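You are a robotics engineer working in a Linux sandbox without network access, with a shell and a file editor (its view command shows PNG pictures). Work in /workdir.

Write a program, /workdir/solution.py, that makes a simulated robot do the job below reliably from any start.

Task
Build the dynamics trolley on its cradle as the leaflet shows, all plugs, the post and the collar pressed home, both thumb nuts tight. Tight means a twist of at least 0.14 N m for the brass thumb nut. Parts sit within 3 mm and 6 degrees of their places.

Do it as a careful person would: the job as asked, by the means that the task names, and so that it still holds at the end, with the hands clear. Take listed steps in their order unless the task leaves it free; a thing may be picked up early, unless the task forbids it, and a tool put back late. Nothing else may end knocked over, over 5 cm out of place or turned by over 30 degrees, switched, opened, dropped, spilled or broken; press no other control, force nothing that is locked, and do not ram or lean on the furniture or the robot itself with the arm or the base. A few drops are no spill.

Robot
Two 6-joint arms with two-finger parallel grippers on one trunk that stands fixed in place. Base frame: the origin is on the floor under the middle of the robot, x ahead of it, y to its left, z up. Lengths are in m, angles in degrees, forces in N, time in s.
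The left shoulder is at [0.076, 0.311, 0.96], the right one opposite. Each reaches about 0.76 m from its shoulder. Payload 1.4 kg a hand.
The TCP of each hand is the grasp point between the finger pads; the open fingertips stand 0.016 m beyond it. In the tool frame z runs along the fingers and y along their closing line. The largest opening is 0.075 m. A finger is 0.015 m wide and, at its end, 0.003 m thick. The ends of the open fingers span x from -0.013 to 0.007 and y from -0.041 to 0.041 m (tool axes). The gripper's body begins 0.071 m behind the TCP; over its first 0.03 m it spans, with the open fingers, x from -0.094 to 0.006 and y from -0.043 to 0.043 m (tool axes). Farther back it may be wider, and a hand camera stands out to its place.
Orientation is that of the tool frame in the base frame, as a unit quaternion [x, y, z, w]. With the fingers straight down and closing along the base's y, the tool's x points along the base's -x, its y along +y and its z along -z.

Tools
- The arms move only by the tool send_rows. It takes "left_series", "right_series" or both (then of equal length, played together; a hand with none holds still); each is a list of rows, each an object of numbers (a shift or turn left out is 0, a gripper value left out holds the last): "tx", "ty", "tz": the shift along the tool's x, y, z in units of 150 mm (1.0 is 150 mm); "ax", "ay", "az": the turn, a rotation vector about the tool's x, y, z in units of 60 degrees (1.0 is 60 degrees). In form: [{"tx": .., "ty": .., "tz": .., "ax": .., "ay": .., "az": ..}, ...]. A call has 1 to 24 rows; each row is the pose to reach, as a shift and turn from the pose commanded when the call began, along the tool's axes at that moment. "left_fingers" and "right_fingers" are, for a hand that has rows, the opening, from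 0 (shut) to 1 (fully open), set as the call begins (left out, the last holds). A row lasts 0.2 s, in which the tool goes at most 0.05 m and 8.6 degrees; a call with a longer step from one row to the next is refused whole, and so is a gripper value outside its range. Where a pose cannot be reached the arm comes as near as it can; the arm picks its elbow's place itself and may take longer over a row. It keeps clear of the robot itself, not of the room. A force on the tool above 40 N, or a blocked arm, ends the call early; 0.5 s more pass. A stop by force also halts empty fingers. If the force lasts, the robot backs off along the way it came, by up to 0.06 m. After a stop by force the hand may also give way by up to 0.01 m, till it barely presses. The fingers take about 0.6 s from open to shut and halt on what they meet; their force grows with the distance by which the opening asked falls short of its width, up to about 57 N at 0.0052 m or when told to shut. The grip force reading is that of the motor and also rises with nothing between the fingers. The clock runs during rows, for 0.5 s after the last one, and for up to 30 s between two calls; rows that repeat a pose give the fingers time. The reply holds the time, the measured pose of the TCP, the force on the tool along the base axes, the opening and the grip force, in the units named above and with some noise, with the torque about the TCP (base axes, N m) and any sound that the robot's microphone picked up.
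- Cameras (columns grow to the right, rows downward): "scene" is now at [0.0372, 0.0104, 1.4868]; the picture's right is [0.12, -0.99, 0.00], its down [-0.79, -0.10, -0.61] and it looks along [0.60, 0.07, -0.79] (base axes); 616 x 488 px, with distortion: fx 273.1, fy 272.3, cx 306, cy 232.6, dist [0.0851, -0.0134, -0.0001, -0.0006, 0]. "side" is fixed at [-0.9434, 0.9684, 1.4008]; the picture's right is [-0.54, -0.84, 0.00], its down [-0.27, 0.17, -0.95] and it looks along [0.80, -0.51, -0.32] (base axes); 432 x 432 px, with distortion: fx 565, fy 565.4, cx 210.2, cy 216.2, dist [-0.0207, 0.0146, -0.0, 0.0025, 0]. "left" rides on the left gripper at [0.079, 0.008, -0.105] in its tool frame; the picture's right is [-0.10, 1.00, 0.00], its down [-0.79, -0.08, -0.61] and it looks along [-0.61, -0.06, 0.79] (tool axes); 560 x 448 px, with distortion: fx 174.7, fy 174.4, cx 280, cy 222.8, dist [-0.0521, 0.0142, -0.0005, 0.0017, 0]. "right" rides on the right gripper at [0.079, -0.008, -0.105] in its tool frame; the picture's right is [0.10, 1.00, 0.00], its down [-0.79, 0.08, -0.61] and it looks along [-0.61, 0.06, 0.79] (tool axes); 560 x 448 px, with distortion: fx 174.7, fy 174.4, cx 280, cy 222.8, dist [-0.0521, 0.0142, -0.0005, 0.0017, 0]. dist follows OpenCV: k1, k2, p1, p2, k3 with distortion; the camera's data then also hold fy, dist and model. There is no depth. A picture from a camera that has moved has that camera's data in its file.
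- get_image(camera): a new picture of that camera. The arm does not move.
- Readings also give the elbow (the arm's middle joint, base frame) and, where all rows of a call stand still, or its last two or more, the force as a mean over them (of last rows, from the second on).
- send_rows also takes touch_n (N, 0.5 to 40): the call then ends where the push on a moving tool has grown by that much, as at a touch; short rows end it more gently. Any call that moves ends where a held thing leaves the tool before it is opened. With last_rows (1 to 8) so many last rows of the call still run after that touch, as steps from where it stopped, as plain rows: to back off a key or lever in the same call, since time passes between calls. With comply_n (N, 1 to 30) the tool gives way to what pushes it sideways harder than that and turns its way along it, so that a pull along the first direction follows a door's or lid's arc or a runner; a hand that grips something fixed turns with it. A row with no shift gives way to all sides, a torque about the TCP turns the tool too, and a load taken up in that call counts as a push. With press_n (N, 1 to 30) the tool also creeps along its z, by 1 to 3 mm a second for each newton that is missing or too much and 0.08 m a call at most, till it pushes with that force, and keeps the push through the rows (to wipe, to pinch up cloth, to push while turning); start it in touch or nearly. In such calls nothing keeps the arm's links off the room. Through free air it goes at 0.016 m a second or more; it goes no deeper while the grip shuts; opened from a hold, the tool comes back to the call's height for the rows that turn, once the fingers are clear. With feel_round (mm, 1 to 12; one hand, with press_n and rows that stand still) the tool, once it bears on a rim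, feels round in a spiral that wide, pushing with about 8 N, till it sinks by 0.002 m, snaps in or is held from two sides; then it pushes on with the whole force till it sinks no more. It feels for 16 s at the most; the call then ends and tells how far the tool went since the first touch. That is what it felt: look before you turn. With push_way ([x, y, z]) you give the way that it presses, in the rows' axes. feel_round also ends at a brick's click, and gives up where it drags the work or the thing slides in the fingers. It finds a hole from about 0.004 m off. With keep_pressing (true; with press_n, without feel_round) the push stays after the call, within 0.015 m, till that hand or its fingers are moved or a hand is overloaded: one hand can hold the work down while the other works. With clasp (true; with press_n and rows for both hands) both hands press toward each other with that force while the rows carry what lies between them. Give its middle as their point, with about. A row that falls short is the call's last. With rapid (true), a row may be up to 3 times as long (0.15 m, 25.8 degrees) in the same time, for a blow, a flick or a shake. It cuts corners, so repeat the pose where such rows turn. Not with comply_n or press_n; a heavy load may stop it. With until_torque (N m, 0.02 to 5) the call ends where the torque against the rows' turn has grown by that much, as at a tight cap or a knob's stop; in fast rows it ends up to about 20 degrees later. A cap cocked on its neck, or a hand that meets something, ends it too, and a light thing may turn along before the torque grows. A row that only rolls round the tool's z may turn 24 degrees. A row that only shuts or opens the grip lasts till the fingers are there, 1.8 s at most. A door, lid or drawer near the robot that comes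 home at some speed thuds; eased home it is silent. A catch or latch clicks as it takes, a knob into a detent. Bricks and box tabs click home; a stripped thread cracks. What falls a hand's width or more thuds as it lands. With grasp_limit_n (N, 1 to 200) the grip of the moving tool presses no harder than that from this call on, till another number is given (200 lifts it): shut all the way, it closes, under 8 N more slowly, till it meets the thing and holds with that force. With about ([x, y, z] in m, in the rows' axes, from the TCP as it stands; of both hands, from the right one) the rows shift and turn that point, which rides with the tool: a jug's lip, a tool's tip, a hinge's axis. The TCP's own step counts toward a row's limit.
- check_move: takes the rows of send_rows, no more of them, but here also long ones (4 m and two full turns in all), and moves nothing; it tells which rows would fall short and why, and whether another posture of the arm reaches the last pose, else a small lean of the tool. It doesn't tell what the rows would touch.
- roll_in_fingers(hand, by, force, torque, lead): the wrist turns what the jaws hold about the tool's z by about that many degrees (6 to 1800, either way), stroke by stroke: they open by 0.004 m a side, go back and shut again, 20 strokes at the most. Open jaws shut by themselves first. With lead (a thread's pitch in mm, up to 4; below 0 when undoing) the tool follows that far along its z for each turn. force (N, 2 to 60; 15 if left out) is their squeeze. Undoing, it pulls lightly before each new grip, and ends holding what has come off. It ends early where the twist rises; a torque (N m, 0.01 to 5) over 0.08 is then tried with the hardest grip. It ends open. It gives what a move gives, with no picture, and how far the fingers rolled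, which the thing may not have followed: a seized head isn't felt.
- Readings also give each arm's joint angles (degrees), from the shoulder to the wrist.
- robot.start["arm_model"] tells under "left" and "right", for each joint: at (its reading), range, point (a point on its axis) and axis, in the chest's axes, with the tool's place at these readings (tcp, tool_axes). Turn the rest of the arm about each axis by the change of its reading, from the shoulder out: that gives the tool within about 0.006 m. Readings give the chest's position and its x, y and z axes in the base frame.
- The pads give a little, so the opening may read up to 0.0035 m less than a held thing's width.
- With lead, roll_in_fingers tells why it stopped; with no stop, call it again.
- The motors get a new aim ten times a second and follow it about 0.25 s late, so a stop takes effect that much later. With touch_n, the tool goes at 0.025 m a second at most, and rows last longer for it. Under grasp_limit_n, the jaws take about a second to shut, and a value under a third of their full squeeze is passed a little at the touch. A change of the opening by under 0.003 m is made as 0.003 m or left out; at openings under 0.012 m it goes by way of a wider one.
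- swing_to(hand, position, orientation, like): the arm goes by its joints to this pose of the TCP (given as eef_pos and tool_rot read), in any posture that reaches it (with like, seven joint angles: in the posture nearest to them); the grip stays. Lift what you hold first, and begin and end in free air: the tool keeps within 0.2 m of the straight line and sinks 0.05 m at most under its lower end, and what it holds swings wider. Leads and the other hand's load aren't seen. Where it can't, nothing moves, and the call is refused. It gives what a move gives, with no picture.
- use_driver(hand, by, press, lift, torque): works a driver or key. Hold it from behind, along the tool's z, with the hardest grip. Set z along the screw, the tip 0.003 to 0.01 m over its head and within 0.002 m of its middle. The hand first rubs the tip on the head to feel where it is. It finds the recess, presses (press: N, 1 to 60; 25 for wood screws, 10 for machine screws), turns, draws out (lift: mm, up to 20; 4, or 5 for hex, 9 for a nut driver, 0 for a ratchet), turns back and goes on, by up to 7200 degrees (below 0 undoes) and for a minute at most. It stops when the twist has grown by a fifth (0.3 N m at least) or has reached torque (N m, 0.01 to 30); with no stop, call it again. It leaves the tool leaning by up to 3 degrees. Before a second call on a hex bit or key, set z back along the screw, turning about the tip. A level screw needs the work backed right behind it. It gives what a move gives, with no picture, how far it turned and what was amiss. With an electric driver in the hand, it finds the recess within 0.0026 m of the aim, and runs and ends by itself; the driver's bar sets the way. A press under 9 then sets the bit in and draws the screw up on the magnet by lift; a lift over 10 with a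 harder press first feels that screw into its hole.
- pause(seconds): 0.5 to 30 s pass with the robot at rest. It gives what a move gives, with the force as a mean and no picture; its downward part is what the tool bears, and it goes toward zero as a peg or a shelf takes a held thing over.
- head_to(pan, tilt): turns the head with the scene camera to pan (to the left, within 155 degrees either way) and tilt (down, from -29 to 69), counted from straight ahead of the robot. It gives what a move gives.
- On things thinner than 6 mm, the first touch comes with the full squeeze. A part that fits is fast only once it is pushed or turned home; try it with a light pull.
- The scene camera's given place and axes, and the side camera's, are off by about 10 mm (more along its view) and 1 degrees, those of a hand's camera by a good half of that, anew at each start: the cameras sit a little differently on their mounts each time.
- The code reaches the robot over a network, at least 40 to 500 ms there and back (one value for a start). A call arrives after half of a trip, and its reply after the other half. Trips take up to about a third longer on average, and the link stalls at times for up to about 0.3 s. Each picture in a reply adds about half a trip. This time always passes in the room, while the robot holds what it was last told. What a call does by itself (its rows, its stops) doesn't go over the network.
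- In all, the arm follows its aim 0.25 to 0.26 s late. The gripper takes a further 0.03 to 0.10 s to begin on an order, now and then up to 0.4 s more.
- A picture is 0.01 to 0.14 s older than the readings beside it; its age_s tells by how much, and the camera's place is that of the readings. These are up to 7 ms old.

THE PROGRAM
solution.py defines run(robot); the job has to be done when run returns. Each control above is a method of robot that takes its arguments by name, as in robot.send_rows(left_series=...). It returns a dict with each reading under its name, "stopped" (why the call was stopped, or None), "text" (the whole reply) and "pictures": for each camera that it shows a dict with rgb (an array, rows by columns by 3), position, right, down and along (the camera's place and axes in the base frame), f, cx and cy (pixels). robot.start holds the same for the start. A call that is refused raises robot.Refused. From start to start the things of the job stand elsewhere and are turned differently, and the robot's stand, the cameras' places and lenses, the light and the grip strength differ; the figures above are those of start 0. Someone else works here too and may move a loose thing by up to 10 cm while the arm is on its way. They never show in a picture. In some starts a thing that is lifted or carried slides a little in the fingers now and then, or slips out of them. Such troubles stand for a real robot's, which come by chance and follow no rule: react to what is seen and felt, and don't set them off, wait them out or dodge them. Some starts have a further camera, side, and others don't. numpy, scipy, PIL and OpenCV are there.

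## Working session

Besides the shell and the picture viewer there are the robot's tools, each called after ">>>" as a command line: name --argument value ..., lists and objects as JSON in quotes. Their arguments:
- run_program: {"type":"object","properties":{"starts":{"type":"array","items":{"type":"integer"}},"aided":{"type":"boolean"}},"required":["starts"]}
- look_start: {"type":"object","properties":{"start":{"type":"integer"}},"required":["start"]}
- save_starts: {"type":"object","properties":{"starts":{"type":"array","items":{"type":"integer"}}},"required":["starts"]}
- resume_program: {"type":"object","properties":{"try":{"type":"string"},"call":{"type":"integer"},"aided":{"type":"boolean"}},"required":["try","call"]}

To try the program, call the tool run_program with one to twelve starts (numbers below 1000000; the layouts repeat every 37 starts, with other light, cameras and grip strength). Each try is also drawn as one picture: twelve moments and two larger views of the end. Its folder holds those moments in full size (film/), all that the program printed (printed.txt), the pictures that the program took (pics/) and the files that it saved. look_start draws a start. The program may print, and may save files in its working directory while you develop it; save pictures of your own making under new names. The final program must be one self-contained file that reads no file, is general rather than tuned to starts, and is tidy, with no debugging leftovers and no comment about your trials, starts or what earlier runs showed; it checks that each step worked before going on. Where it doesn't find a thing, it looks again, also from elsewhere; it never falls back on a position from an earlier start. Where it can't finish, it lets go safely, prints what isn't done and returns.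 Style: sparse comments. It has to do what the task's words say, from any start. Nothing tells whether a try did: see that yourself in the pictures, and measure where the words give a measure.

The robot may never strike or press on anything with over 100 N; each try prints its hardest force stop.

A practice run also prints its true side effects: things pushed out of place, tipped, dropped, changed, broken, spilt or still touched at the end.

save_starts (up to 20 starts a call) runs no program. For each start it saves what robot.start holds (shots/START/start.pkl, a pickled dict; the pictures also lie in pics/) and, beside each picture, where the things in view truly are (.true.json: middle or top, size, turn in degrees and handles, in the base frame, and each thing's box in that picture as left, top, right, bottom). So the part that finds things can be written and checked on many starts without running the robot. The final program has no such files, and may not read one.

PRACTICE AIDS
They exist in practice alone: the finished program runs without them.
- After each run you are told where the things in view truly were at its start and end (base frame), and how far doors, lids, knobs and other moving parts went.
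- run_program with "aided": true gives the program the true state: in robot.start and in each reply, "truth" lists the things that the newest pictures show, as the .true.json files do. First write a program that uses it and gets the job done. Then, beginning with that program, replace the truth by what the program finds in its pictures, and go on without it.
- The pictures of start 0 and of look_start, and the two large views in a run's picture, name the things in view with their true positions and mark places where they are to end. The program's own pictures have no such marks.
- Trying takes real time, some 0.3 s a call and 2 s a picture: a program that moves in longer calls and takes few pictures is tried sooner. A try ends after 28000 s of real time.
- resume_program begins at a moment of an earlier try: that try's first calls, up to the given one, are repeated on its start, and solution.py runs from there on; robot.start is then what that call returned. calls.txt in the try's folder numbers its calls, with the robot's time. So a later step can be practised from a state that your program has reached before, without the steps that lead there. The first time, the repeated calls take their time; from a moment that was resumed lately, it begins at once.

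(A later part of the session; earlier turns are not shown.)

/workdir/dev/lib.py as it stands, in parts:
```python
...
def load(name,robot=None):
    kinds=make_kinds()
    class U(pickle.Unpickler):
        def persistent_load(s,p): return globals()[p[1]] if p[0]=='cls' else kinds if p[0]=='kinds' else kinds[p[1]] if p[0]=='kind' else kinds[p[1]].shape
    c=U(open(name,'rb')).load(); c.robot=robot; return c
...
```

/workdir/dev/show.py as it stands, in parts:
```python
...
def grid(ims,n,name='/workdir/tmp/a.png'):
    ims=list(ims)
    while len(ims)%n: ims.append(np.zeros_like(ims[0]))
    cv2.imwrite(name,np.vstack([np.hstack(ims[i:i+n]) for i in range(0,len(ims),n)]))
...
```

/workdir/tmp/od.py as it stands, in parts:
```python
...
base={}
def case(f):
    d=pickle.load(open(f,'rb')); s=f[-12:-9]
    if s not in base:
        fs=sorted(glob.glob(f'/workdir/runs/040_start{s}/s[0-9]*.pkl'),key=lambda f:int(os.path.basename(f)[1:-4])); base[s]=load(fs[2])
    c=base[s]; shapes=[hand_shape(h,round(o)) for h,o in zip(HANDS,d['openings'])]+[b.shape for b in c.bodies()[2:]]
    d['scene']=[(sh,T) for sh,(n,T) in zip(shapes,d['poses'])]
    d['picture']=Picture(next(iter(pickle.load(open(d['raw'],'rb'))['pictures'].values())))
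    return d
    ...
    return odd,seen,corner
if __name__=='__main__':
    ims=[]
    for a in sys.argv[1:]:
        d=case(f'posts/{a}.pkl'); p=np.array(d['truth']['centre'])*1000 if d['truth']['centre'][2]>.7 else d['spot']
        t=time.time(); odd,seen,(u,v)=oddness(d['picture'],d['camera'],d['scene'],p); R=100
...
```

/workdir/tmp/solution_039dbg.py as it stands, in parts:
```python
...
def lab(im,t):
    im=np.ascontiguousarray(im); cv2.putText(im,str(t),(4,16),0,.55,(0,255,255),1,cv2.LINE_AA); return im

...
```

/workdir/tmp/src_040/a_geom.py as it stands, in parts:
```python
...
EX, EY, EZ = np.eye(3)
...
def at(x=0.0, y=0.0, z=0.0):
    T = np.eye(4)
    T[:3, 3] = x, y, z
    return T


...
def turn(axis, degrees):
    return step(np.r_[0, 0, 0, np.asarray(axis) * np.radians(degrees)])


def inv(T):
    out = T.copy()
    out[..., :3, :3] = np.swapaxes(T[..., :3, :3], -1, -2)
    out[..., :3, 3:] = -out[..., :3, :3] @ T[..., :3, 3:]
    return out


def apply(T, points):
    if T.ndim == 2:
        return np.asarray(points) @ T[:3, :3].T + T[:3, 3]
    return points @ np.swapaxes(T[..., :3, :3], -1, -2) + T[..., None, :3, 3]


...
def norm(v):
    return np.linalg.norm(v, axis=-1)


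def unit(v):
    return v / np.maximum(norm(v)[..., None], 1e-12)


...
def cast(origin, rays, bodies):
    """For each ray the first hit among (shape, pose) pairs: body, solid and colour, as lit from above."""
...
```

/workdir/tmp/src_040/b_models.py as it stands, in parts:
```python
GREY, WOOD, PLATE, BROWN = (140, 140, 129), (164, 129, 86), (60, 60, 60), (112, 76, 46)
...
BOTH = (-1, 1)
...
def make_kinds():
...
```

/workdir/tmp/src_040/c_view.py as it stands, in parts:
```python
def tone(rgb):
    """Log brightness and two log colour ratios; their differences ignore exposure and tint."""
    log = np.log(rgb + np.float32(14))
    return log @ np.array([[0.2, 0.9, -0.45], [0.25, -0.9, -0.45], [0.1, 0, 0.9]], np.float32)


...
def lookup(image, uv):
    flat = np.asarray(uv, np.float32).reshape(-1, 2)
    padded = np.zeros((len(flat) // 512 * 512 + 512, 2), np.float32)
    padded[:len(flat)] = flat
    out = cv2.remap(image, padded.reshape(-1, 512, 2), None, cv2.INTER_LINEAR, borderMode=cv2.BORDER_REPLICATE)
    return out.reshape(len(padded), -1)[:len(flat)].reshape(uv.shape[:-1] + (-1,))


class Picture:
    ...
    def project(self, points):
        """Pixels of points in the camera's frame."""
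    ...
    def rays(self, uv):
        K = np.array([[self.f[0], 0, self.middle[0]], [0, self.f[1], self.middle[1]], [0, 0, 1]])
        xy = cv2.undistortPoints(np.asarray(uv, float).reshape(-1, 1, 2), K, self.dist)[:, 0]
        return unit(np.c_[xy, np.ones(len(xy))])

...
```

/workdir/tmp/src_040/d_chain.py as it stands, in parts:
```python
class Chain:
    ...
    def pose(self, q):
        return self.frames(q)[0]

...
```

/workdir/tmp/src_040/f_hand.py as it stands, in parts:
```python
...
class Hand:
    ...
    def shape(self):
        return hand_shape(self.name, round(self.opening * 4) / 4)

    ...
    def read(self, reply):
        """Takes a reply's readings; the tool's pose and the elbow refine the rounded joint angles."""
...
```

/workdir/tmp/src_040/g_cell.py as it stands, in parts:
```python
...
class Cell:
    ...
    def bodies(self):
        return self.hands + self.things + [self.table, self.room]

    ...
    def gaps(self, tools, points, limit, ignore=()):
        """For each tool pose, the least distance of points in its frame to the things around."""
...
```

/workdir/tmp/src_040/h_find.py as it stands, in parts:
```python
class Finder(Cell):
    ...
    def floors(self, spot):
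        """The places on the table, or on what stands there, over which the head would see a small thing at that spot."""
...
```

View /workdir/tmp/a.png

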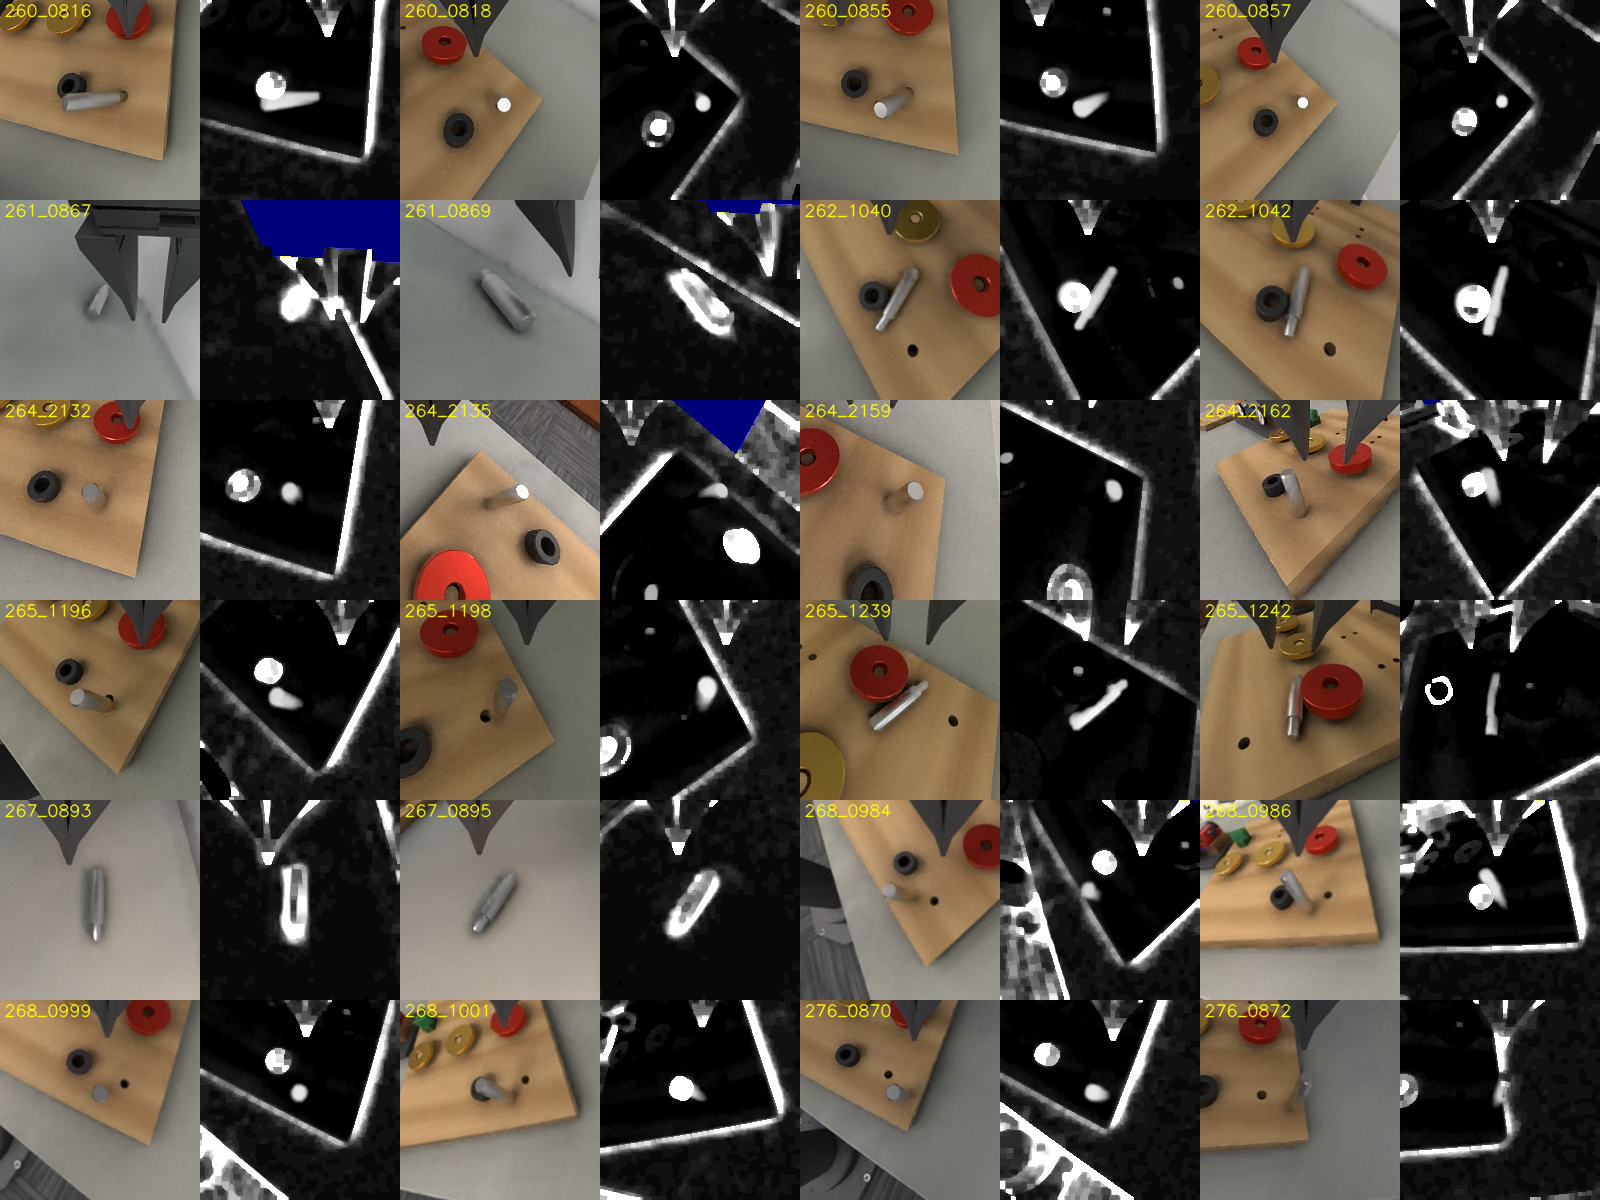

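```bash
cd /workdir; cat dev/ed.py; cat src/e_belief.py | sed -n 1,176p; grep -n "def talkative" -A70 dev/lib.py | head -120
```

```text
class Edit:
    def __init__(s,f): s.f='/workdir/'+(f if '/' in f else [x for x in ('src/'+y for y in __import__('os').listdir('/workdir/src')) if x.startswith('src/'+f+'_')][0]); s.s=open(s.f).read()
    def __call__(s,a,b):
        assert a in s.s,a
        s.s=s.s.replace(a,b); open(s.f,'w').write(s.s); return s
    def between(s,a,b,new):
        i=s.s.index(a); j=s.s.index(b,i) if b else len(s.s); s.s=s.s[:i]+new+s.s[j:]; open(s.f,'w').write(s.s); return s
def spread(shift, degrees):
    """Standard deviations of a pose, from a number or three for its shift and for its turn."""
    return np.r_[np.ones(3) * shift, np.ones(3) * np.radians(degrees)]


class Belief:
    """One Kalman filter over all poses and over the errors of the arms and cameras."""

    def __init__(self):
        self.cover = np.zeros((0, 0))
        self.owners = []
        self.random = np.random.default_rng(0)

    def enrol(self, owner, sigma):
        n = len(self.cover)
        self.cover = np.pad(self.cover, (0, len(sigma)))
        self.cover[n:, n:] = np.diag(np.square(sigma))
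        self.owners.append(owner)
        return slice(n, n + len(sigma))

    def nudge(self, change):
        for owner in self.owners:
            owner.nudge(change[owner.slot])

    def save(self):
        return self.cover.copy(), [(owner.parent, owner.local.copy()) for owner in self.owners]

    def restore(self, saved):
        self.cover = saved[0].copy()
        for owner, (parent, local) in zip(self.owners, saved[1]):
            owner.parent, owner.local = parent, local.copy()

    def between(self, body, other):
        """How the body's pose relative to the other follows the filter's state, in the body's frame."""
        return twist_map(inv(body.pose)) @ (body.twists() - other.twists())

    def doubt(self, body, other):
        A = self.between(body, other)
        return A @ self.cover @ A.T

    def learn(self, A, gap, sigma):
        gain = np.linalg.solve(A @ self.cover @ A.T + np.diag(np.square(sigma)), A @ self.cover).T
        self.nudge(gain @ gap)
        self.cover -= gain @ A @ self.cover
        self.cover = (self.cover + self.cover.T) / 2

    def search(self, picture, camera, bodies, group, anchor):
        """Tries many poses of the group within its doubt; returns the best as a step in the anchor's frame."""
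        scene = [(b.shape, b.pose) for b in bodies]
        wanted = [bodies.index(b) for b in group]
        frame, view, doubt = anchor.pose, camera.pose, self.doubt(anchor, camera)
        best, cloud, prior = np.eye(4), 1.7 * doubt, np.linalg.pinv(doubt, 1e-12)
        for blur, count in ((2.5, 3000), (1.6, 1500), (1.0, 900), (0.7, 500)):
            move = frame @ best @ inv(frame)
            for k in wanted:
                scene[k] = bodies[k].shape, move @ bodies[k].pose
            outline = Outline(picture, view, scene, wanted, 2.0, 1.6)
            if len(outline.uv) < 10:
                break
            pick = self.random.permutation(len(outline.uv))[:200]
            steps = self.random.multivariate_normal(np.zeros(6), cloud, count, check_valid='ignore')
            steps[0] = 0
            shifts = np.einsum('nij,kj->kni', outline.motion()[pick] @ twist_map(frame @ best), steps)
            if blur > 1 and np.median(norm(shifts)) < 1.2 * blur:
                continue
            total = steps + unstep(best)
            score = outline.match(outline.uv[pick] + shifts, blur, 1.2 * blur + 0.7, pick).mean(1)
            top = np.argsort(0.002 * ((total @ prior) * total).sum(1) - score)[:25]
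            best, cloud = best @ step(steps[top[0]]), np.cov(steps[top].T) + 0.02 * cloud
        return unstep(best)

    def fit(self, picture, camera, bodies, group):
        """Matches a group that moves as one to the picture; returns how well each body shows."""
        saved, anchor, n = self.save(), group[0], len(self.cover)
        wanted = [bodies.index(b) for b in group]

        def trace():
            return Outline(picture, camera.pose, [(b.shape, b.pose) for b in bodies], wanted)

        outline, total = trace(), np.zeros(n)
        if len(outline.uv) < 10:
            return {}
        A = self.between(anchor, camera)
        motion = outline.motion() @ twist_map(anchor.pose) @ A
        if np.median(((motion @ self.cover) * motion).sum((1, 2))) > 1.0:
            found = self.search(picture, camera, bodies, group, anchor)
            total = self.cover @ A.T @ np.linalg.solve(A @ self.cover @ A.T + 1e-12 * np.eye(6), found)
            self.nudge(total)
            outline = trace()
        for reach in (3, 2, 2):
            if len(outline.uv) < 10:
                self.restore(saved)
                return {}
            offset, weight = outline.measure(outline.uv, reach)
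            across = np.einsum('ni,nij->nj', outline.normal, outline.motion())
            members = [(outline.body == k, bodies[k].twists() - camera.twists()) for k in wanted if k in outline.body]
            change = np.zeros(n)
            for _ in range(4):
                H, g = np.zeros((n, n)), np.zeros(n)
                for own, twists in members:
                    J, r = across[own], offset[own]
                    w = weight[own] / (1 + ((r - J @ (twists @ change)) / (reach / 3)) ** 2)
                    w /= 0.3 ** 2 * (1 + w.sum() / 60)
                    # Blur may swell or shrink a whole outline, so its size says little.
                    swell = J.T @ w / (w.sum() + 0.25 ** -2)
                    H += twists.T @ (J.T @ (J * w[:, None]) - np.outer(swell, J.T @ w)) @ twists
                    g += twists.T @ (J.T @ (w * r) - swell * (w @ r))
                after = np.linalg.solve(np.eye(n) + self.cover @ H, self.cover)
                change = after @ (g + H @ total) - total
            self.nudge(change)
            total += change
            outline = trace()
            if norm(change @ np.swapaxes(motion, 1, 2)).max() < 0.4:
                break
        match = outline.match() if len(outline.uv) else np.zeros(0)
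        if len(match) < 10 or match.mean() < 0.22:
            self.restore(saved)
            return {b: 0.0 for b in group}
        self.cover = (after + after.T) / 2
        return {bodies[k]: match[outline.body == k].mean() for k in wanted if (outline.body == k).sum() >= 8}

    def see(self, picture, camera, bodies, wanted):
        """Learns from one picture, group by group, the large and well known things first."""
        todo, scores = list(wanted), {}
        while todo:
            anchor = todo[0]
            slack = [np.diag(self.doubt(b, anchor)) @ np.repeat([1, b.shape.radius ** 2], 3) for b in todo]
            group = [b for b, s in zip(todo, slack) if s < 2.0 ** 2]
            scores.update(self.fit(picture, camera, bodies, group))
            todo = [b for b in todo if b not in group]
        return scores


class Body:
    """A rigid thing, placed relative to its parent."""

    def __init__(self, belief, name, shape, parent, local, sigma):
        self.belief, self.name, self.shape, self.parent, self.local = belief, name, shape, parent, local.copy()
        self.slot = belief.enrol(self, sigma)

    @property
    def pose(self):
        return self.local if self.parent is None else self.parent.pose @ self.local

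    @property
    def middle(self):
        return apply(self.pose, self.shape.centre) if self.shape else self.pose[:3, 3]

    def nudge(self, change):
        self.local = self.local @ step(change)

    def twists(self):
        out = np.zeros((6, len(self.belief.cover))) if self.parent is None else self.parent.twists()
        out[:, self.slot] = twist_map(self.pose)
        return out

    def attach(self, parent):
        """Gives the body a new parent and leaves it where it is."""
        F = np.eye(len(self.belief.cover))
        F[self.slot] = self.belief.between(self, parent)
        self.belief.cover = F @ self.belief.cover @ F.T
        self.parent, self.local = parent, inv(parent.pose) @ self.pose

    def loosen(self, sigma, frame=None):
        """Adds doubt, given about the body's middle along the axes of a frame (the world's if None)."""
        axes = at(*self.middle)
        if frame is not None:
            axes[:3, :3] = frame[:3, :3]
        G = twist_map(inv(self.pose) @ axes) * sigma
        self.belief.cover[self.slot, self.slot] += G @ G.T

    def put(self, parent, local, sigma):
        """Forgets what was known and starts again from this place."""
        self.parent, self.local = parent, local.copy()
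        self.belief.cover[self.slot] = self.belief.cover[:, self.slot] = 0
        self.loosen(sigma)
66:def talkative(base):
67-    class Dev(base):
68-        def say(s,*a): print(f'#{s.robot.n} {s.robot.t:.0f}s',*a,flush=True)
69-        def call(s,control,**k):
70-            r=super().call(control,**k)
71-            extra=[l for l in r['text'].split('\n') if l.strip() and not l.startswith(('time_s','left_','right_','chest','head')) and 'joints allow' not in l]
72-            extra=[l for l in extra if not l.startswith('stops so far')]
73-            if extra: s.say('   TEXT',' | '.join(extra)[:400],fmt(max((h.force for h in s.hands),key=norm)))
74-            return r
75-        def look(s,hand,*wanted):
76-            sc=super().look(hand,*wanted); s.compare()
77-            if wanted:
78-                p=s.current if s.current in wanted else None; first=wanted[0]
79-                if p or not (s.current and s.holder(s.current)): s.say(f'  look {hand.name[0]}',first.name,f'{sc.get(first,9):.2f}',*([p.name,f'{sc.get(p,9):.2f}'] if p else []))
80-                s.picture(hand,p or s.current or first,wanted)
81-            return sc
82-        def true(s,part,ref=None):
83-            ts=[t for t in s.robot.last_truth or [] if NAMES.get(t['name'])==part.name]
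84-            if not ts: return 'T?'
85-            t=min(ts,key=lambda t:norm(np.array(t['centre'])*1000-part.middle))
86-            return 'T'+fmt(np.array(t['centre'])*1000-(part.middle if ref is None else ref))+f"/{t['tilt']}"
87-        def state(s,part):
88-            o=s.offset(part); h=s.holder(part)
89-            return fmt(o[0])+f'{o[1]:.0f} '+s.true(part,apply(part.carrier.pose@part.place,part.shape.centre))+(' F'+fmt(h.force,0) if h else '')
90-        def locate(s,part,eyes,*a):
91-            before=part.local.copy(); t=time.time(); r=super().locate(part,eyes,*a)
92-            if getattr(s,'mute',0): s.say('    scan',f'{r:.2f}',s.true(part)); return r
93-            s.say('  locate',''.join(e.name[0] for e in eyes),f'{r:.2f}','moved',six(unstep(inv(before)@part.local)),s.true(part),f'{time.time()-t:.0f}s' if time.time()-t>4 else '')
94-            for e in eyes: s.picture(e,part,list(dict.fromkeys(s.family(s.cradle)+[part])),e.pn)
95-            return r
96-        def take_picture(s,hand):
97-            r=super().take_picture(hand)
98-            if hand: hand.pn=s.robot.n
99-            return r
100-        def sink(s,part,h):
101-            if h<part.travel: s.say('  ready',s.state(part))
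102-            super().sink(part,h); s.say('  sunk',s.state(part))
103-        def has_entered(s,part):
104-            r=super().has_entered(part); s.say('ENTER',part.name,r,s.state(part),'lean',round(np.degrees(np.arccos(np.clip(-s.holder(part).pose[2,2],-1,1))))); return r
105-        def sweep(s,part,*a):
106-            n=s.robot.n; super().sweep(part,*a)
107-            if s.robot.n>n: s.say('  swept',s.robot.n-n,s.state(part))
108-        def zigzag(s,part,*a):
109-            n=s.robot.n; super().zigzag(part,*a); s.say('  zigzag',s.robot.n-n,s.state(part))
110-        def gauge(s,part):
111-            r=super().gauge(part); s.say('  gauge',f'{r:.1f}',s.state(part)); return r
112-        def lower_home(s,part):
113-            r=super().lower_home(part); s.say('HOME',part.name,r,s.state(part)); return r
114-        def push(s,hand,force,point):
115-            super().push(hand,force,point)
116-            if norm(force)>8: s.say('  press',fmt(force,0),s.state(s.current),fmt(hand.force,0))
117-        def press_home(s,part):
118-            r=super().press_home(part); s.say('HOME',part.name,part.snapped,s.state(part)); return r
119-        def review(s,part,eyes):
120-            r=super().review(part,eyes); s.say('REVIEW',part.name,f'{r:.2f}',s.state(part)); return r
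121-        def poke(s,part,*a):
122-            s.say('POKE',part.name); return super().poke(part,*a)
123-        def follow(s,hand,path,*a,**k):
124-            try: super().follow(hand,path,*a,**k)
125-            except Trouble: s.say('FOLLOW',fmt(np.degrees(path[-1])),fmt(np.degrees(hand.q-path[-1]))); raise
126-        def persist(s,what,action):
127-            def act(attempt):
128-                try: return action(attempt)
129-                except Exception as e:
130-                    s.say('TROUBLE',type(e).__name__,e,'<'.join(f.name+str(f.lineno) for f in traceback.extract_tb(e.__traceback__)[::-1] if 'lib.py' not in f.filename)); raise
131-            return super().persist(what,act)
132-        def mount(s,name,*a):
133-            super().mount(name,*a); s.say('DONE',len(STEPS)-len(s.todo),name,f'cpu {time.process_time():.0f}')
134-            try: dump(s,f's{s.robot.n}.pkl')
135-            except Exception as e: s.say('no dump',repr(e))
136-        def draw_out(s,part):
```

```bash
cd /workdir/tmp; cat > od2.py <<'E'
from od import *
def cell(d,s):
    c=base[s]
    for h,o in zip(c.hands,d['openings']): h.opening=o
    for b,(n,T) in zip(c.bodies(),d['poses']):
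        if b not in c.hands: b.parent,b.local=None,T
    return c
def oddness(c,picture,camera,scene):
    uv = np.stack(np.meshgrid(*map(np.arange, picture.size)), -1)
    body, _, colour = cast(camera[:3, 3], picture.rays(uv) @ camera[:3, :3].T, scene)
    faces = np.where((body > 1) & (body < len(scene) - 1), np.round(colour[:, 0]) + 1000 * body, 0).reshape(uv.shape[:2])
    tones, odd = picture.tones(0.7), np.zeros(faces.shape, np.float32)
    for face, count in zip(*np.unique(faces, return_counts=True)):
        if face <= 0 or count < 1500: continue
        plain = cv2.erode(np.uint8(faces == face), np.ones((7, 7))) > 0
        if plain.sum() > 1500:
            off = (tones - np.median(tones[plain], 0)) * plain[..., None]
            way = (tone(np.array(GREY)) - tone(colour[faces.ravel() == face][0]))[1:]
            if norm(way) > 0.25:
                share = off[..., 1:] @ way / (0.6 * way @ way)
            else:
                light = np.clip(128 + 300 * off[..., 0], 0, 255).astype(np.uint8)
                share = cv2.morphologyEx(cv2.absdiff(light, cv2.medianBlur(light, 41)), cv2.MORPH_CLOSE, np.ones((7, 7))) / 36
            odd[plain] = np.clip(share[plain], 0, 1) - 0.4
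    return cv2.GaussianBlur(odd, (0, 0), 1)
ALONG=np.arange(-27,28,6.0); RAD=np.where(ALONG<-16.5,3.8,5.6)
def covered(middles,axes,view):
    picture,camera,odd=view
    sights=unit(middles-camera[:3,3]); facing=(sights*axes).sum(1)
    side=unit(np.cross(axes,sights)); up=np.cross(side,axes)
    flank=middles[:,None,None]+ALONG[:,None,None]*axes[:,None,None]+(RAD[:,None]*(-0.7,0,0.7))[...,None]*side[:,None,None]
    weights=4*RAD*np.sqrt(1-facing**2)[:,None]*(1-np.abs(axes[:,2:])*(0.5-ALONG/59))
    a=np.arange(6)[:,None]*np.pi/3
    cap=(middles+29.5*axes)[:,None]+3.8*(np.cos(a)*side[:,None]+np.sin(a)*up[:,None])
    f=lambda p:lookup(odd,picture.project(apply(inv(camera),p)))[...,0]
    return (f(flank).mean(2)*3*weights).sum(1)+f(cap).mean(1)*100*np.abs(facing)
def seeds(c,floors,hole):
    heights=np.unique(np.r_[floors[:,2],c.table.pose[2,3]+np.array([0,22])].round())
    feet=np.array([(*floors.mean(0)[:2]+d,z) for d in itertools.product(range(-45,46,3),repeat=2) for z in heights])
    feet=feet[np.abs(c.gaps(np.eye(4),feet[:,None]+2*EZ,4)-2)<1.1]
    rods=[(feet+29.5*EZ,np.tile(EZ,(len(feet),1)))]
    for yaw in range(0,180,12):
        rods.append((feet+5.6*EZ,np.tile(turn(EZ,yaw)[:3,0],(len(feet),1))))
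    axes=np.array([(turn(EZ,yaw)@turn(EY,tilt))[:3,2] for tilt in range(0,41,8) for yaw in range(0,360,15)])
    rods+=[(hole+depth*axes,axes) for depth in (16.5,21.5,26.5)]
    return [np.vstack(x) for x in zip(*rods)]
def fit(c,views,middles,axes):
    rng=np.random.default_rng(0)
    for k,size in enumerate((0,2,1.2,0.7)):
        if k:
            middles=np.repeat(middles,40,0); axes=np.repeat(axes,40,0); n=len(axes)
            middles=middles+rng.normal(0,size,(n,3))*(1,1,0)
            axes=Rotation.from_rotvec(rng.normal(0,size/25,(n,1))*EZ).apply(axes)*np.where((np.abs(axes[:,2:])<0.1)&(rng.random((n,1))<0.3),-1,1)
        each=np.array([covered(middles,axes,v) for v in views])
        score=each.mean(0)+each.min(0)
        top=np.argsort(-score)[:40]; middles,axes=middles[top],axes[top]
    return middles[0],axes[0],each[:,top[0]]
def run(names):
    views=[]
    for a in names:
        d=case(f'posts/{a}.pkl'); c=cell(d,a[:3]); t=time.time()
        views.append((d['picture'],d['camera'],oddness(c,d['picture'],d['camera'],d['scene'])))
    t1=time.time()-t
    hole=apply(c.boards[1].pose,(85,-100,22)); floors=np.array([np.r_[d['spot'][:2],740]]); 
    c.head.local=at(37,10,1487); floors=c.floors(d['spot'])
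    t=time.time(); m,ax,each=fit(c,views,*seeds(c,floors,hole)); T=d['truth']; p=np.array(T['centre'])*1000
    print(names[0],'score',each.round(),'err',(m-p).round(1),'tilt',round(np.degrees(np.arccos(ax[2]))),T['tilt'],'yaw',round(np.degrees(np.arctan2(ax[1],ax[0]))),T['yaw'],'spot off',round(norm((floors.mean(0)-p)[:2])),f'{t1:.1f} {time.time()-t:.1f}s',flush=True)
    return views,m,ax
def draw(views,m,ax,name):
    out=[]
    for picture,camera,odd in views:
        R=50; c0=picture.project(apply(inv(camera),m)); uv=np.stack(np.meshgrid(np.arange(4*R),np.arange(4*R)),-1)/2+c0-R
        rgb=np.ascontiguousarray(np.clip(lookup(picture.rgb,uv),0,255)[...,::-1].astype(np.uint8)); g=np.repeat(np.clip(lookup(odd,uv)*250+100,0,255),3,2).astype(np.uint8)
        T=at(*m); side=unit(np.cross(ax,(.3,.5,.7))); T[:3,:3]=np.c_[side,np.cross(ax,side),ax]; T=T@at(z=-16.5)
        for s in make_kinds()['post'].shape.solids:
            h=cv2.convexHull(((picture.project(apply(inv(camera)@T,s.corners))-c0+R)*2).round().astype(np.int32))
            cv2.polylines(g,[h],True,(0,0,255),1)
        out.append(lab(np.ascontiguousarray(np.hstack([rgb[::-1,::-1],g[::-1,::-1]])),name))
    return out
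if __name__=='__main__':
    ims=[]
    if sys.argv[1]=='all':
        fs=sorted(os.path.basename(f)[:-4] for f in glob.glob('posts/*.pkl')); k=0; pairs=[]
        while k<len(fs)-1:
            a,b=[pickle.load(open(f'posts/{x}.pkl','rb'))['spot'] for x in fs[k:k+2]]
            if norm(a-b)<0.1 and int(fs[k+1][4:])-int(fs[k][4:])<5: pairs.append(fs[k:k+2]); k+=2
            else: k+=1
        for p in pairs: run(p)
    else:
        for a,b in zip(sys.argv[1::2],sys.argv[2::2]): ims+=draw(*run([a,b]),a)
        grid(ims,4)
E
export OMP_NUM_THREADS=1 OPENBLAS_NUM_THREADS=1; python3 od2.py 260_0816 260_0818 260_0855 260_0857 261_0867 261_0869 262_1040 262_1042 264_2132 264_2135 264_2159 264_2162 265_1196 265_1198 265_1239 265_1242 267_0893 267_0895 268_0984 268_0986 268_0999 268_1001 276_0870 276_0872
```

```text
260_0816 score [131.  88.] err [ 0.8 -1.8 -5.6] tilt 32 32 yaw 127 -171.0 spot off 22 0.2 0.1s
260_0855 score [128.  82.] err [-1.5 -0.  -2.2] tilt 32 32 yaw 122 -171.0 spot off 48 0.2 0.2s
261_0867 score [0. 0.] err [-132.1  -72.     0.6] tilt 90 90 yaw 141 -119.0 spot off 95 0.2 0.1s
262_1040 score [281. 261.] err [-0.4  1.4 -1.4] tilt 90 90 yaw 25 -65.0 spot off 9 0.2 0.2s
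264_2132 score [290. 287.] err [ 39.7 -47.  -33.4] tilt 90 0 yaw -178 142.0 spot off 30 0.2 0.1s
264_2159 score [163. 163.] err [ 68.7 -52.3 -33.4] tilt 90 0 yaw -1 142.0 spot off 31 0.2 0.2s
265_1196 score [205. 206.] err [ 59.4 -45.5 -47.4] tilt 90 0 yaw -3 -180.0 spot off 30 0.2 0.2s
265_1239 score [247. 164.] err [-2.4  5.  -3.4] tilt 90 90 yaw -111 158.0 spot off 15 0.2 0.1s
267_0893 score [211. 243.] err [-2.5 -1.7 -1.4] tilt 90 90 yaw 173 87.0 spot off 27 0.2 0.2s
268_0984 score [274. 279.] err [ 65.7 -57.9 -45.4] tilt 90 0 yaw 6 -175.0 spot off 40 0.2 0.3s
268_0999 score [176. 175.] err [ 56.7 -57.3 -24.4] tilt 90 0 yaw 4 -175.0 spot off 14 0.2 0.3s
276_0870 score [275. 166.] err [ 45.5 -22.7 -46.4] tilt 90 0 yaw 3 -176.0 spot off 17 0.2 0.1s
```

View /workdir/tmp/a.png

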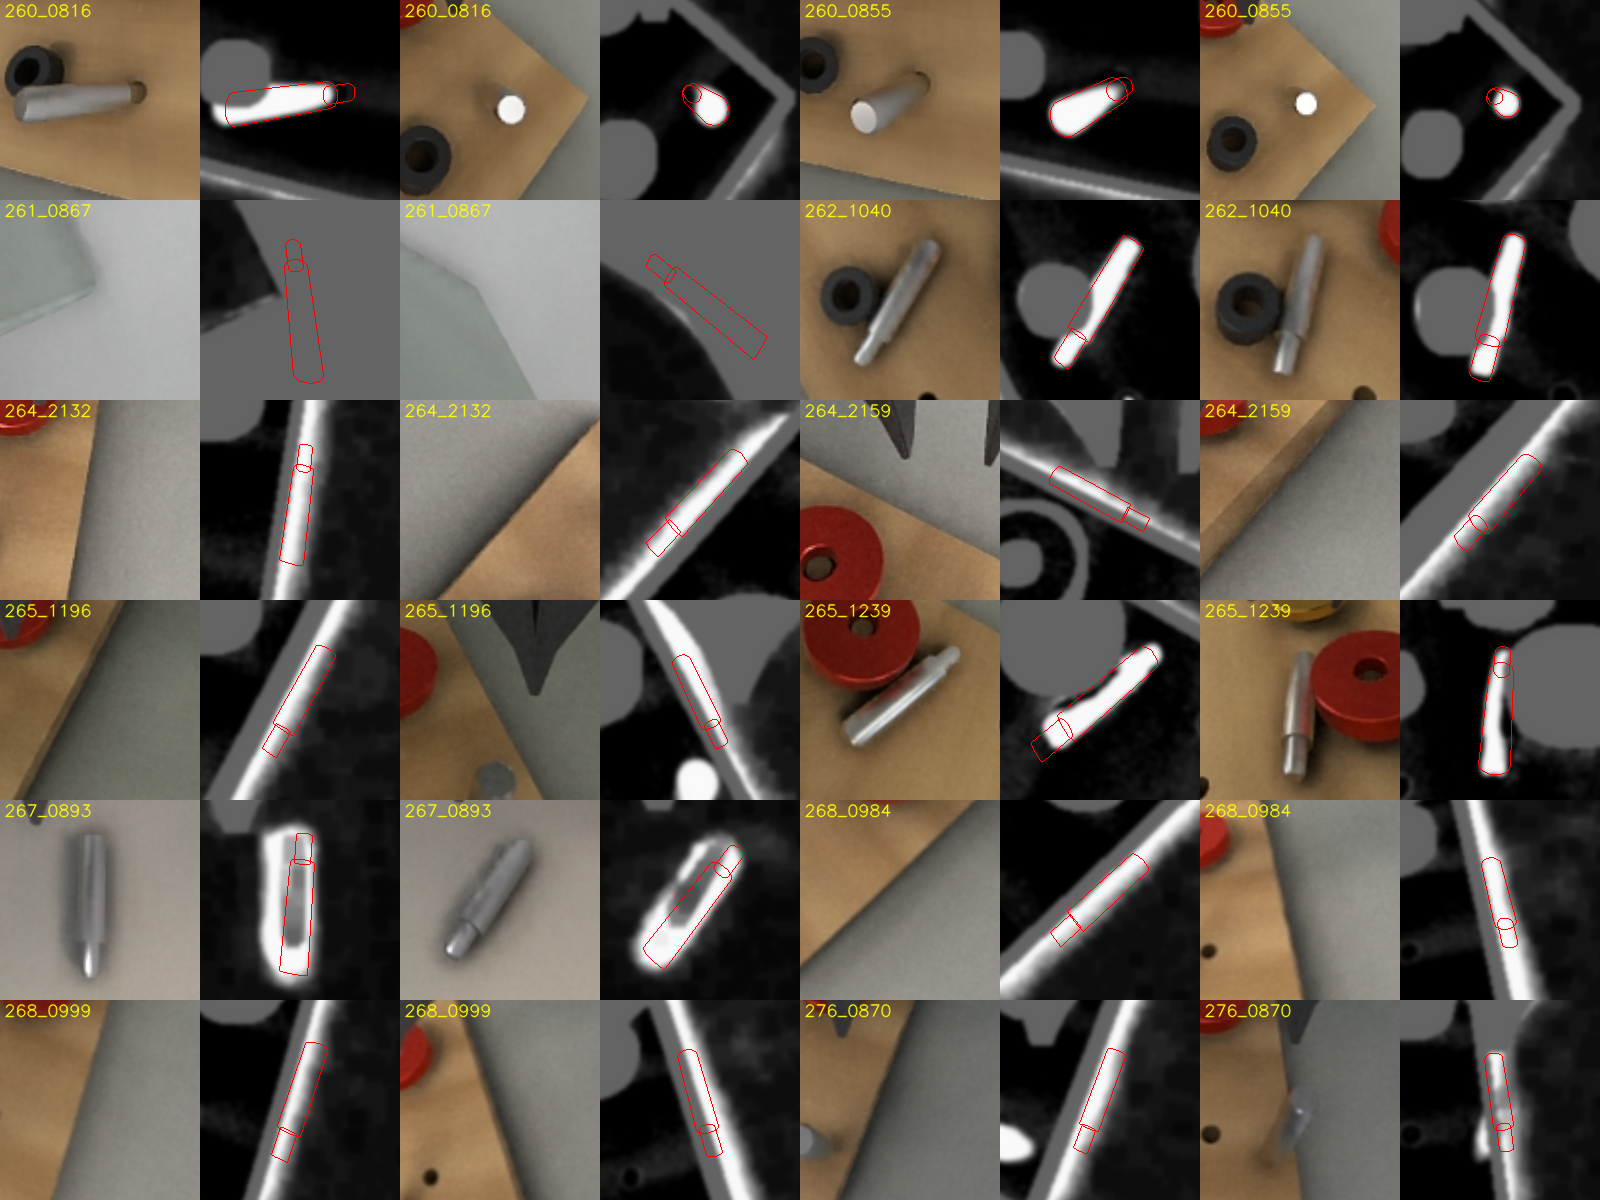

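```bash
cd /workdir/tmp; python3 - <<'E'
s=open('od2.py').read()
a=s.index('ALONG=np.arange'); b=s.index('def seeds')
s=s[:a]+'''ALONG=np.arange(-27.5,28,3.0); RAD=np.where(ALONG<-16.5,3.8,5.6)
def covered(middles,axes,view,fine):
    picture,camera,odd=view
    sights=unit(middles-camera[:3,3]); facing=np.abs((sights*axes).sum(1))
    side=unit(np.cross(axes,sights)); frames=np.stack([side,np.cross(side,axes),axes],1)
    def sample(image,x,y,z):
        points=middles[:,None]+np.stack(np.broadcast_arrays(x,y,z),-1).reshape(-1,3)@frames
        return lookup(image,picture.project(apply(inv(camera),points))).reshape(len(axes),*np.broadcast(x,y,z).shape,-1)
    k=slice(None,None,1 if fine else 3); along,radii=ALONG[k,None],RAD[k,None]
    flank=sample(odd,radii*(-0.7,0,0.7),0,along).mean((2,3))
    if fine:
        edges=sample(picture.tones(0.5),(radii+(-1,1))[...,None]*BOTH,0,along[...,None])
        flank+=EDGE*(np.minimum(norm(edges[:,:,0]-edges[:,:,1]),CLIP).mean(2)/CLIP-0.4)
    flank=(flank*(1-axes[:,2:]*(0.5-along.T/59))).mean(1)
    beyond=sample(odd,0,0,np.array([[-39],[-47],[39],[47]])).mean((1,2,3))+0.4
    a=np.arange(6)*np.pi/3
    cap=sample(odd,3.8*np.cos(a),3.8*np.sin(a),29.5).mean((1,2))
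    return 600*np.sqrt(1-facing**2)*(flank-BEYOND*beyond*(axes[:,2]<0.1))+150*cap*facing
EDGE,CLIP,BEYOND=[float(os.environ.get(k,v)) for k,v in (('EDGE',1),('CLIP',0.2),('BEYOND',0.8))]
'''+s[b:]
s=s.replace("covered(middles,axes,v) for","covered(middles,axes,v,k>0) for")
open('od2.py','w').write(s)
E
export OMP_NUM_THREADS=1 OPENBLAS_NUM_THREADS=1; python3 od2.py 260_0816 260_0818 260_0855 260_0857 261_0867 261_0869 262_1040 262_1042 264_2132 264_2135 264_2159 264_2162 265_1196 265_1198 265_1239 265_1242 267_0893 267_0895 268_0984 268_0986 268_0999 268_1001 276_0870 276_0872
```

```text
260_0816 score [279. 136.] err [-0.3 -0.2 -1.3] tilt 32 32 yaw 123 -171.0 spot off 22 0.2 0.2s
260_0855 score [199. 129.] err [-1.8 -0.3 -2.2] tilt 32 32 yaw 120 -171.0 spot off 48 0.3 0.2s
261_0867 score [-103.   66.] err [-47.5 -66.3  46.5] tilt 0 90 yaw 0 -119.0 spot off 95 0.2 0.2s
262_1040 score [612. 550.] err [-0.7  1.1 -1.4] tilt 90 90 yaw 25 -65.0 spot off 9 0.3 0.4s
264_2132 score [140.  97.] err [-0.9  1.7 -0.1] tilt 0 0 yaw 0 142.0 spot off 30 0.2 0.2s
264_2159 score [108. 163.] err [-1.4 -0.1 -0. ] tilt 0 0 yaw 0 142.0 spot off 31 0.2 0.3s
265_1196 score [182. 148.] err [-3.1 -0.6 -1.5] tilt 0 0 yaw 0 -180.0 spot off 30 0.2 0.3s
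265_1239 score [542. 414.] err [-3.7  0.6 -3.4] tilt 90 90 yaw 69 158.0 spot off 15 0.2 0.2s
267_0893 score [180. 249.] err [-2.5  1.8 -1.4] tilt 90 90 yaw -3 87.0 spot off 27 0.2 0.2s
268_0984 score [157. 197.] err [ 26.9 -59.4 -45.4] tilt 90 0 yaw -169 -175.0 spot off 40 0.2 0.3s
268_0999 score [94. 77.] err [4.8 1.3 0.5] tilt 0 0 yaw 0 -175.0 spot off 14 0.2 0.2s
276_0870 score [150.  41.] err [ 3.2 -0.  -0.5] tilt 0 0 yaw 0 -176.0 spot off 17 0.2 0.2s
```

View /workdir/tmp/a.png

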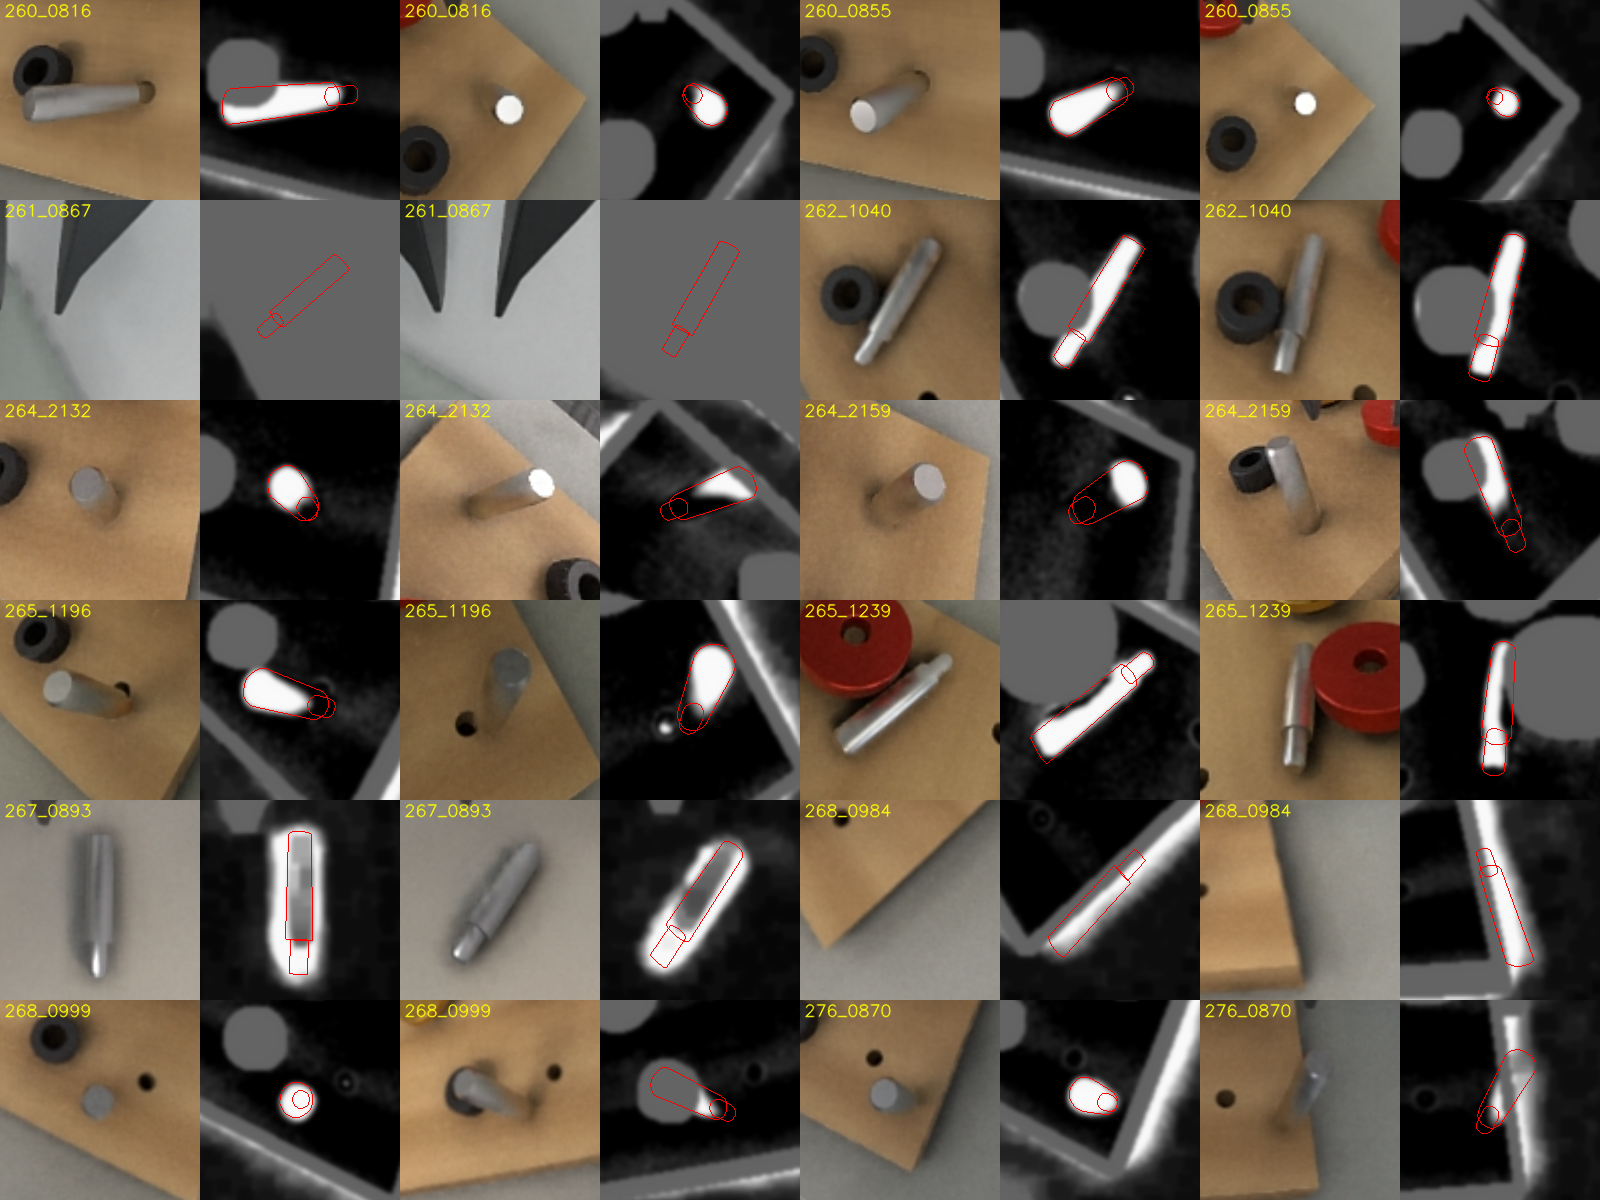

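```bash
cd /workdir/tmp; python3 - <<'E'
s=open('od2.py').read()
s=s.replace("    return cv2.GaussianBlur(odd, (0, 0), 1)\n","    return np.dstack([cv2.GaussianBlur(odd, (0, 0), 1), odd != 0, picture.tones(0.5)[...,:2]])\n")
s=s.replace("flank=sample(odd,radii*(-0.7,0,0.7),0,along).mean((2,3))","flank=sample(odd,radii*(-0.7,0,0.7),0,along)[...,0].mean(2)")
s=s.replace("edges=sample(picture.tones(0.5),","edges=sample(odd,")
s=s.replace("(np.minimum(norm(edges[:,:,0]-edges[:,:,1]),CLIP).mean(2)/CLIP-0.4)","((np.minimum(norm((edges[:,:,0]-edges[:,:,1])[...,2:])/CLIP,1)-0.4)*edges[...,1].min(2)).mean(2)")
s=s.replace("[47]])).mean((1,2,3))","[47]]))[...,0].mean((1,2))").replace("29.5).mean((1,2))","29.5)[...,0].mean(1)")
s=s.replace("np.clip(lookup(odd,uv)*250","np.clip(lookup(odd,uv)[...,:1]*250")
open('od2.py','w').write(s)
E
export OMP_NUM_THREADS=1 OPENBLAS_NUM_THREADS=1; python3 od2.py all
```

```text
260_0812 score [-85. -23.] err [ 131.9 -287.8  -16.5] tilt 0 32 yaw 0 -171.0 spot off 250 0.2 0.2s
260_0816 score [178. 127.] err [-0.2  0.3 -1.3] tilt 32 32 yaw 124 -171.0 spot off 22 0.2 0.2s
260_0821 score [0. 0.] err [289.8 231.    5.5] tilt 0 32 yaw 0 -171.0 spot off 424 0.3 0.1s
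260_0829 score [0. 0.] err [ -53.1 1208.4  -16.5] tilt 0 32 yaw 0 -171.0 spot off 1205 0.2 0.2s
260_0833 score [131.  -0.] err [ -82.9 1197.3  -16.5] tilt 0 32 yaw 0 -171.0 spot off 1208 0.2 0.2s
260_0840 score [-14.   7.] err [  2.7 -31.3  -4. ] tilt 40 32 yaw -76 -171.0 spot off 228 0.2 0.2s
260_0844 score [57. -0.] err [ 8.4  4.8 -7.8] tilt 40 32 yaw 87 -171.0 spot off 199 0.3 0.2s
260_0855 score [151. 125.] err [-2.6 -0.5 -2.2] tilt 32 32 yaw 118 -171.0 spot off 48 0.2 0.2s
260_0859 score [152. 126.] err [-1.9 -0.3 -2.2] tilt 32 32 yaw 122 -171.0 spot off 22 0.4 0.2s
260_0863 score [43. 43.] err [ 3.5 -8.5 -9.6] tilt 24 32 yaw 83 -171.0 spot off 77 0.2 0.2s
260_0867 score [212. 129.] err [-0.6  0.2 -2.2] tilt 32 32 yaw 122 -171.0 spot off 63 0.2 0.2s
260_0874 score [-26. -26.] err [  27.2 1168.4  -17.5] tilt 0 32 yaw 0 -171.0 spot off 1204 0.3 0.2s
260_0878 score [99. -0.] err [ -61.  1204.   -17.5] tilt 0 32 yaw 0 -171.0 spot off 1209 0.4 0.2s
260_0885 score [40. 81.] err [  0.4  -0.5 -11.1] tilt 32 32 yaw 137 -171.0 spot off 223 0.2 0.2s
260_0889 score [0. 0.] err [426.4 224.1 -17.5] tilt 0 32 yaw 0 -171.0 spot off 474 0.2 0.2s
260_0897 score [-84. -23.] err [ 130.8 -287.8  -17.5] tilt 0 32 yaw 0 -171.0 spot off 250 0.2 0.2s
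260_0901 score [151.  18.] err [  1.7  -4.  -10.2] tilt 24 32 yaw 116 -171.0 spot off 77 0.2 0.2s
260_0924 score [-26. -26.] err [74.1 37.   4.5] tilt 0 33 yaw 0 -171.0 spot off 100 0.2 0.2s
261_0793 score [138. 150.] err [-71.5 247.3  22.6] tilt 90 90 yaw -161 -119.0 spot off 267 0.2 0.2s
261_0797 score [211. 211.] err [-68.  246.1  22.6] tilt 90 90 yaw -166 -119.0 spot off 270 0.3 0.2s
261_0817 score [89. 88.] err [-76.2 241.3  22.6] tilt 90 90 yaw 5 -119.0 spot off 270 0.2 0.2s
261_0839 score [-28.  93.] err [-68.  409.7  46.5] tilt 0 90 yaw 0 -119.0 spot off 385 0.2 0.2s
261_0845 score [153. 151.] err [-69.1 240.7  22.6] tilt 90 90 yaw -171 -119.0 spot off 296 0.2 0.2s
261_0849 score [104. 100.] err [-60.5 271.8  35.4] tilt 32 90 yaw 93 -119.0 spot off 353 0.2 0.2s
261_0854 score [ 99. 102.] err [-38.4 243.5  22.6] tilt 90 90 yaw 145 -119.0 spot off 248 0.2 0.2s
261_0863 score [  0. -55.] err [-69.2 285.2  36.6] tilt 40 90 yaw 113 -119.0 spot off 1214 0.3 0.3s
261_0867 score [0. 0.] err [-131.7  -72.    24.5] tilt 0 90 yaw 0 -119.0 spot off 95 0.2 0.2s
261_0872 score [ -81. -116.] err [ -26.4 1195.6   24.5] tilt 0 90 yaw 0 -119.0 spot off 1244 0.2 0.2s
261_0880 score [84. -4.] err [-111.3  223.1   24.5] tilt 0 90 yaw 0 -119.0 spot off 269 0.2 0.2s/workdir/tmp/od2.py:75: RuntimeWarning: invalid value encountered in arccos
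  print(names[0],'score',each.round(),'err',(m-p).round(1),'tilt',round(np.degrees(np.arccos(ax[2]))),T['tilt'],'yaw',round(np.degrees(np.arctan2(ax[1],ax[0]))),T['yaw'],'spot off',round(norm((floors.mean(0)-p)[:2])),f'{t1:.1f} {time.time()-t:.1f}s',flush=True)
Traceback (most recent call last):
  File "/workdir/tmp/od2.py", line 96, in <module>
    for p in pairs: run(p)
                    ~~~^^^
  File "/workdir/tmp/od2.py", line 75, in run
    print(names[0],'score',each.round(),'err',(m-p).round(1),'tilt',round(np.degrees(np.arccos(ax[2]))),T['tilt'],'yaw',round(np.degrees(np.arctan2(ax[1],ax[0]))),T['yaw'],'spot off',round(norm((floors.mean(0)-p)[:2])),f'{t1:.1f} {time.time()-t:.1f}s',flush=True)
                                                                    ~~~~~^^^^^^^^^^^^^^^^^^^^^^^^^^^^^^
ValueError: cannot convert float NaN to integer
```

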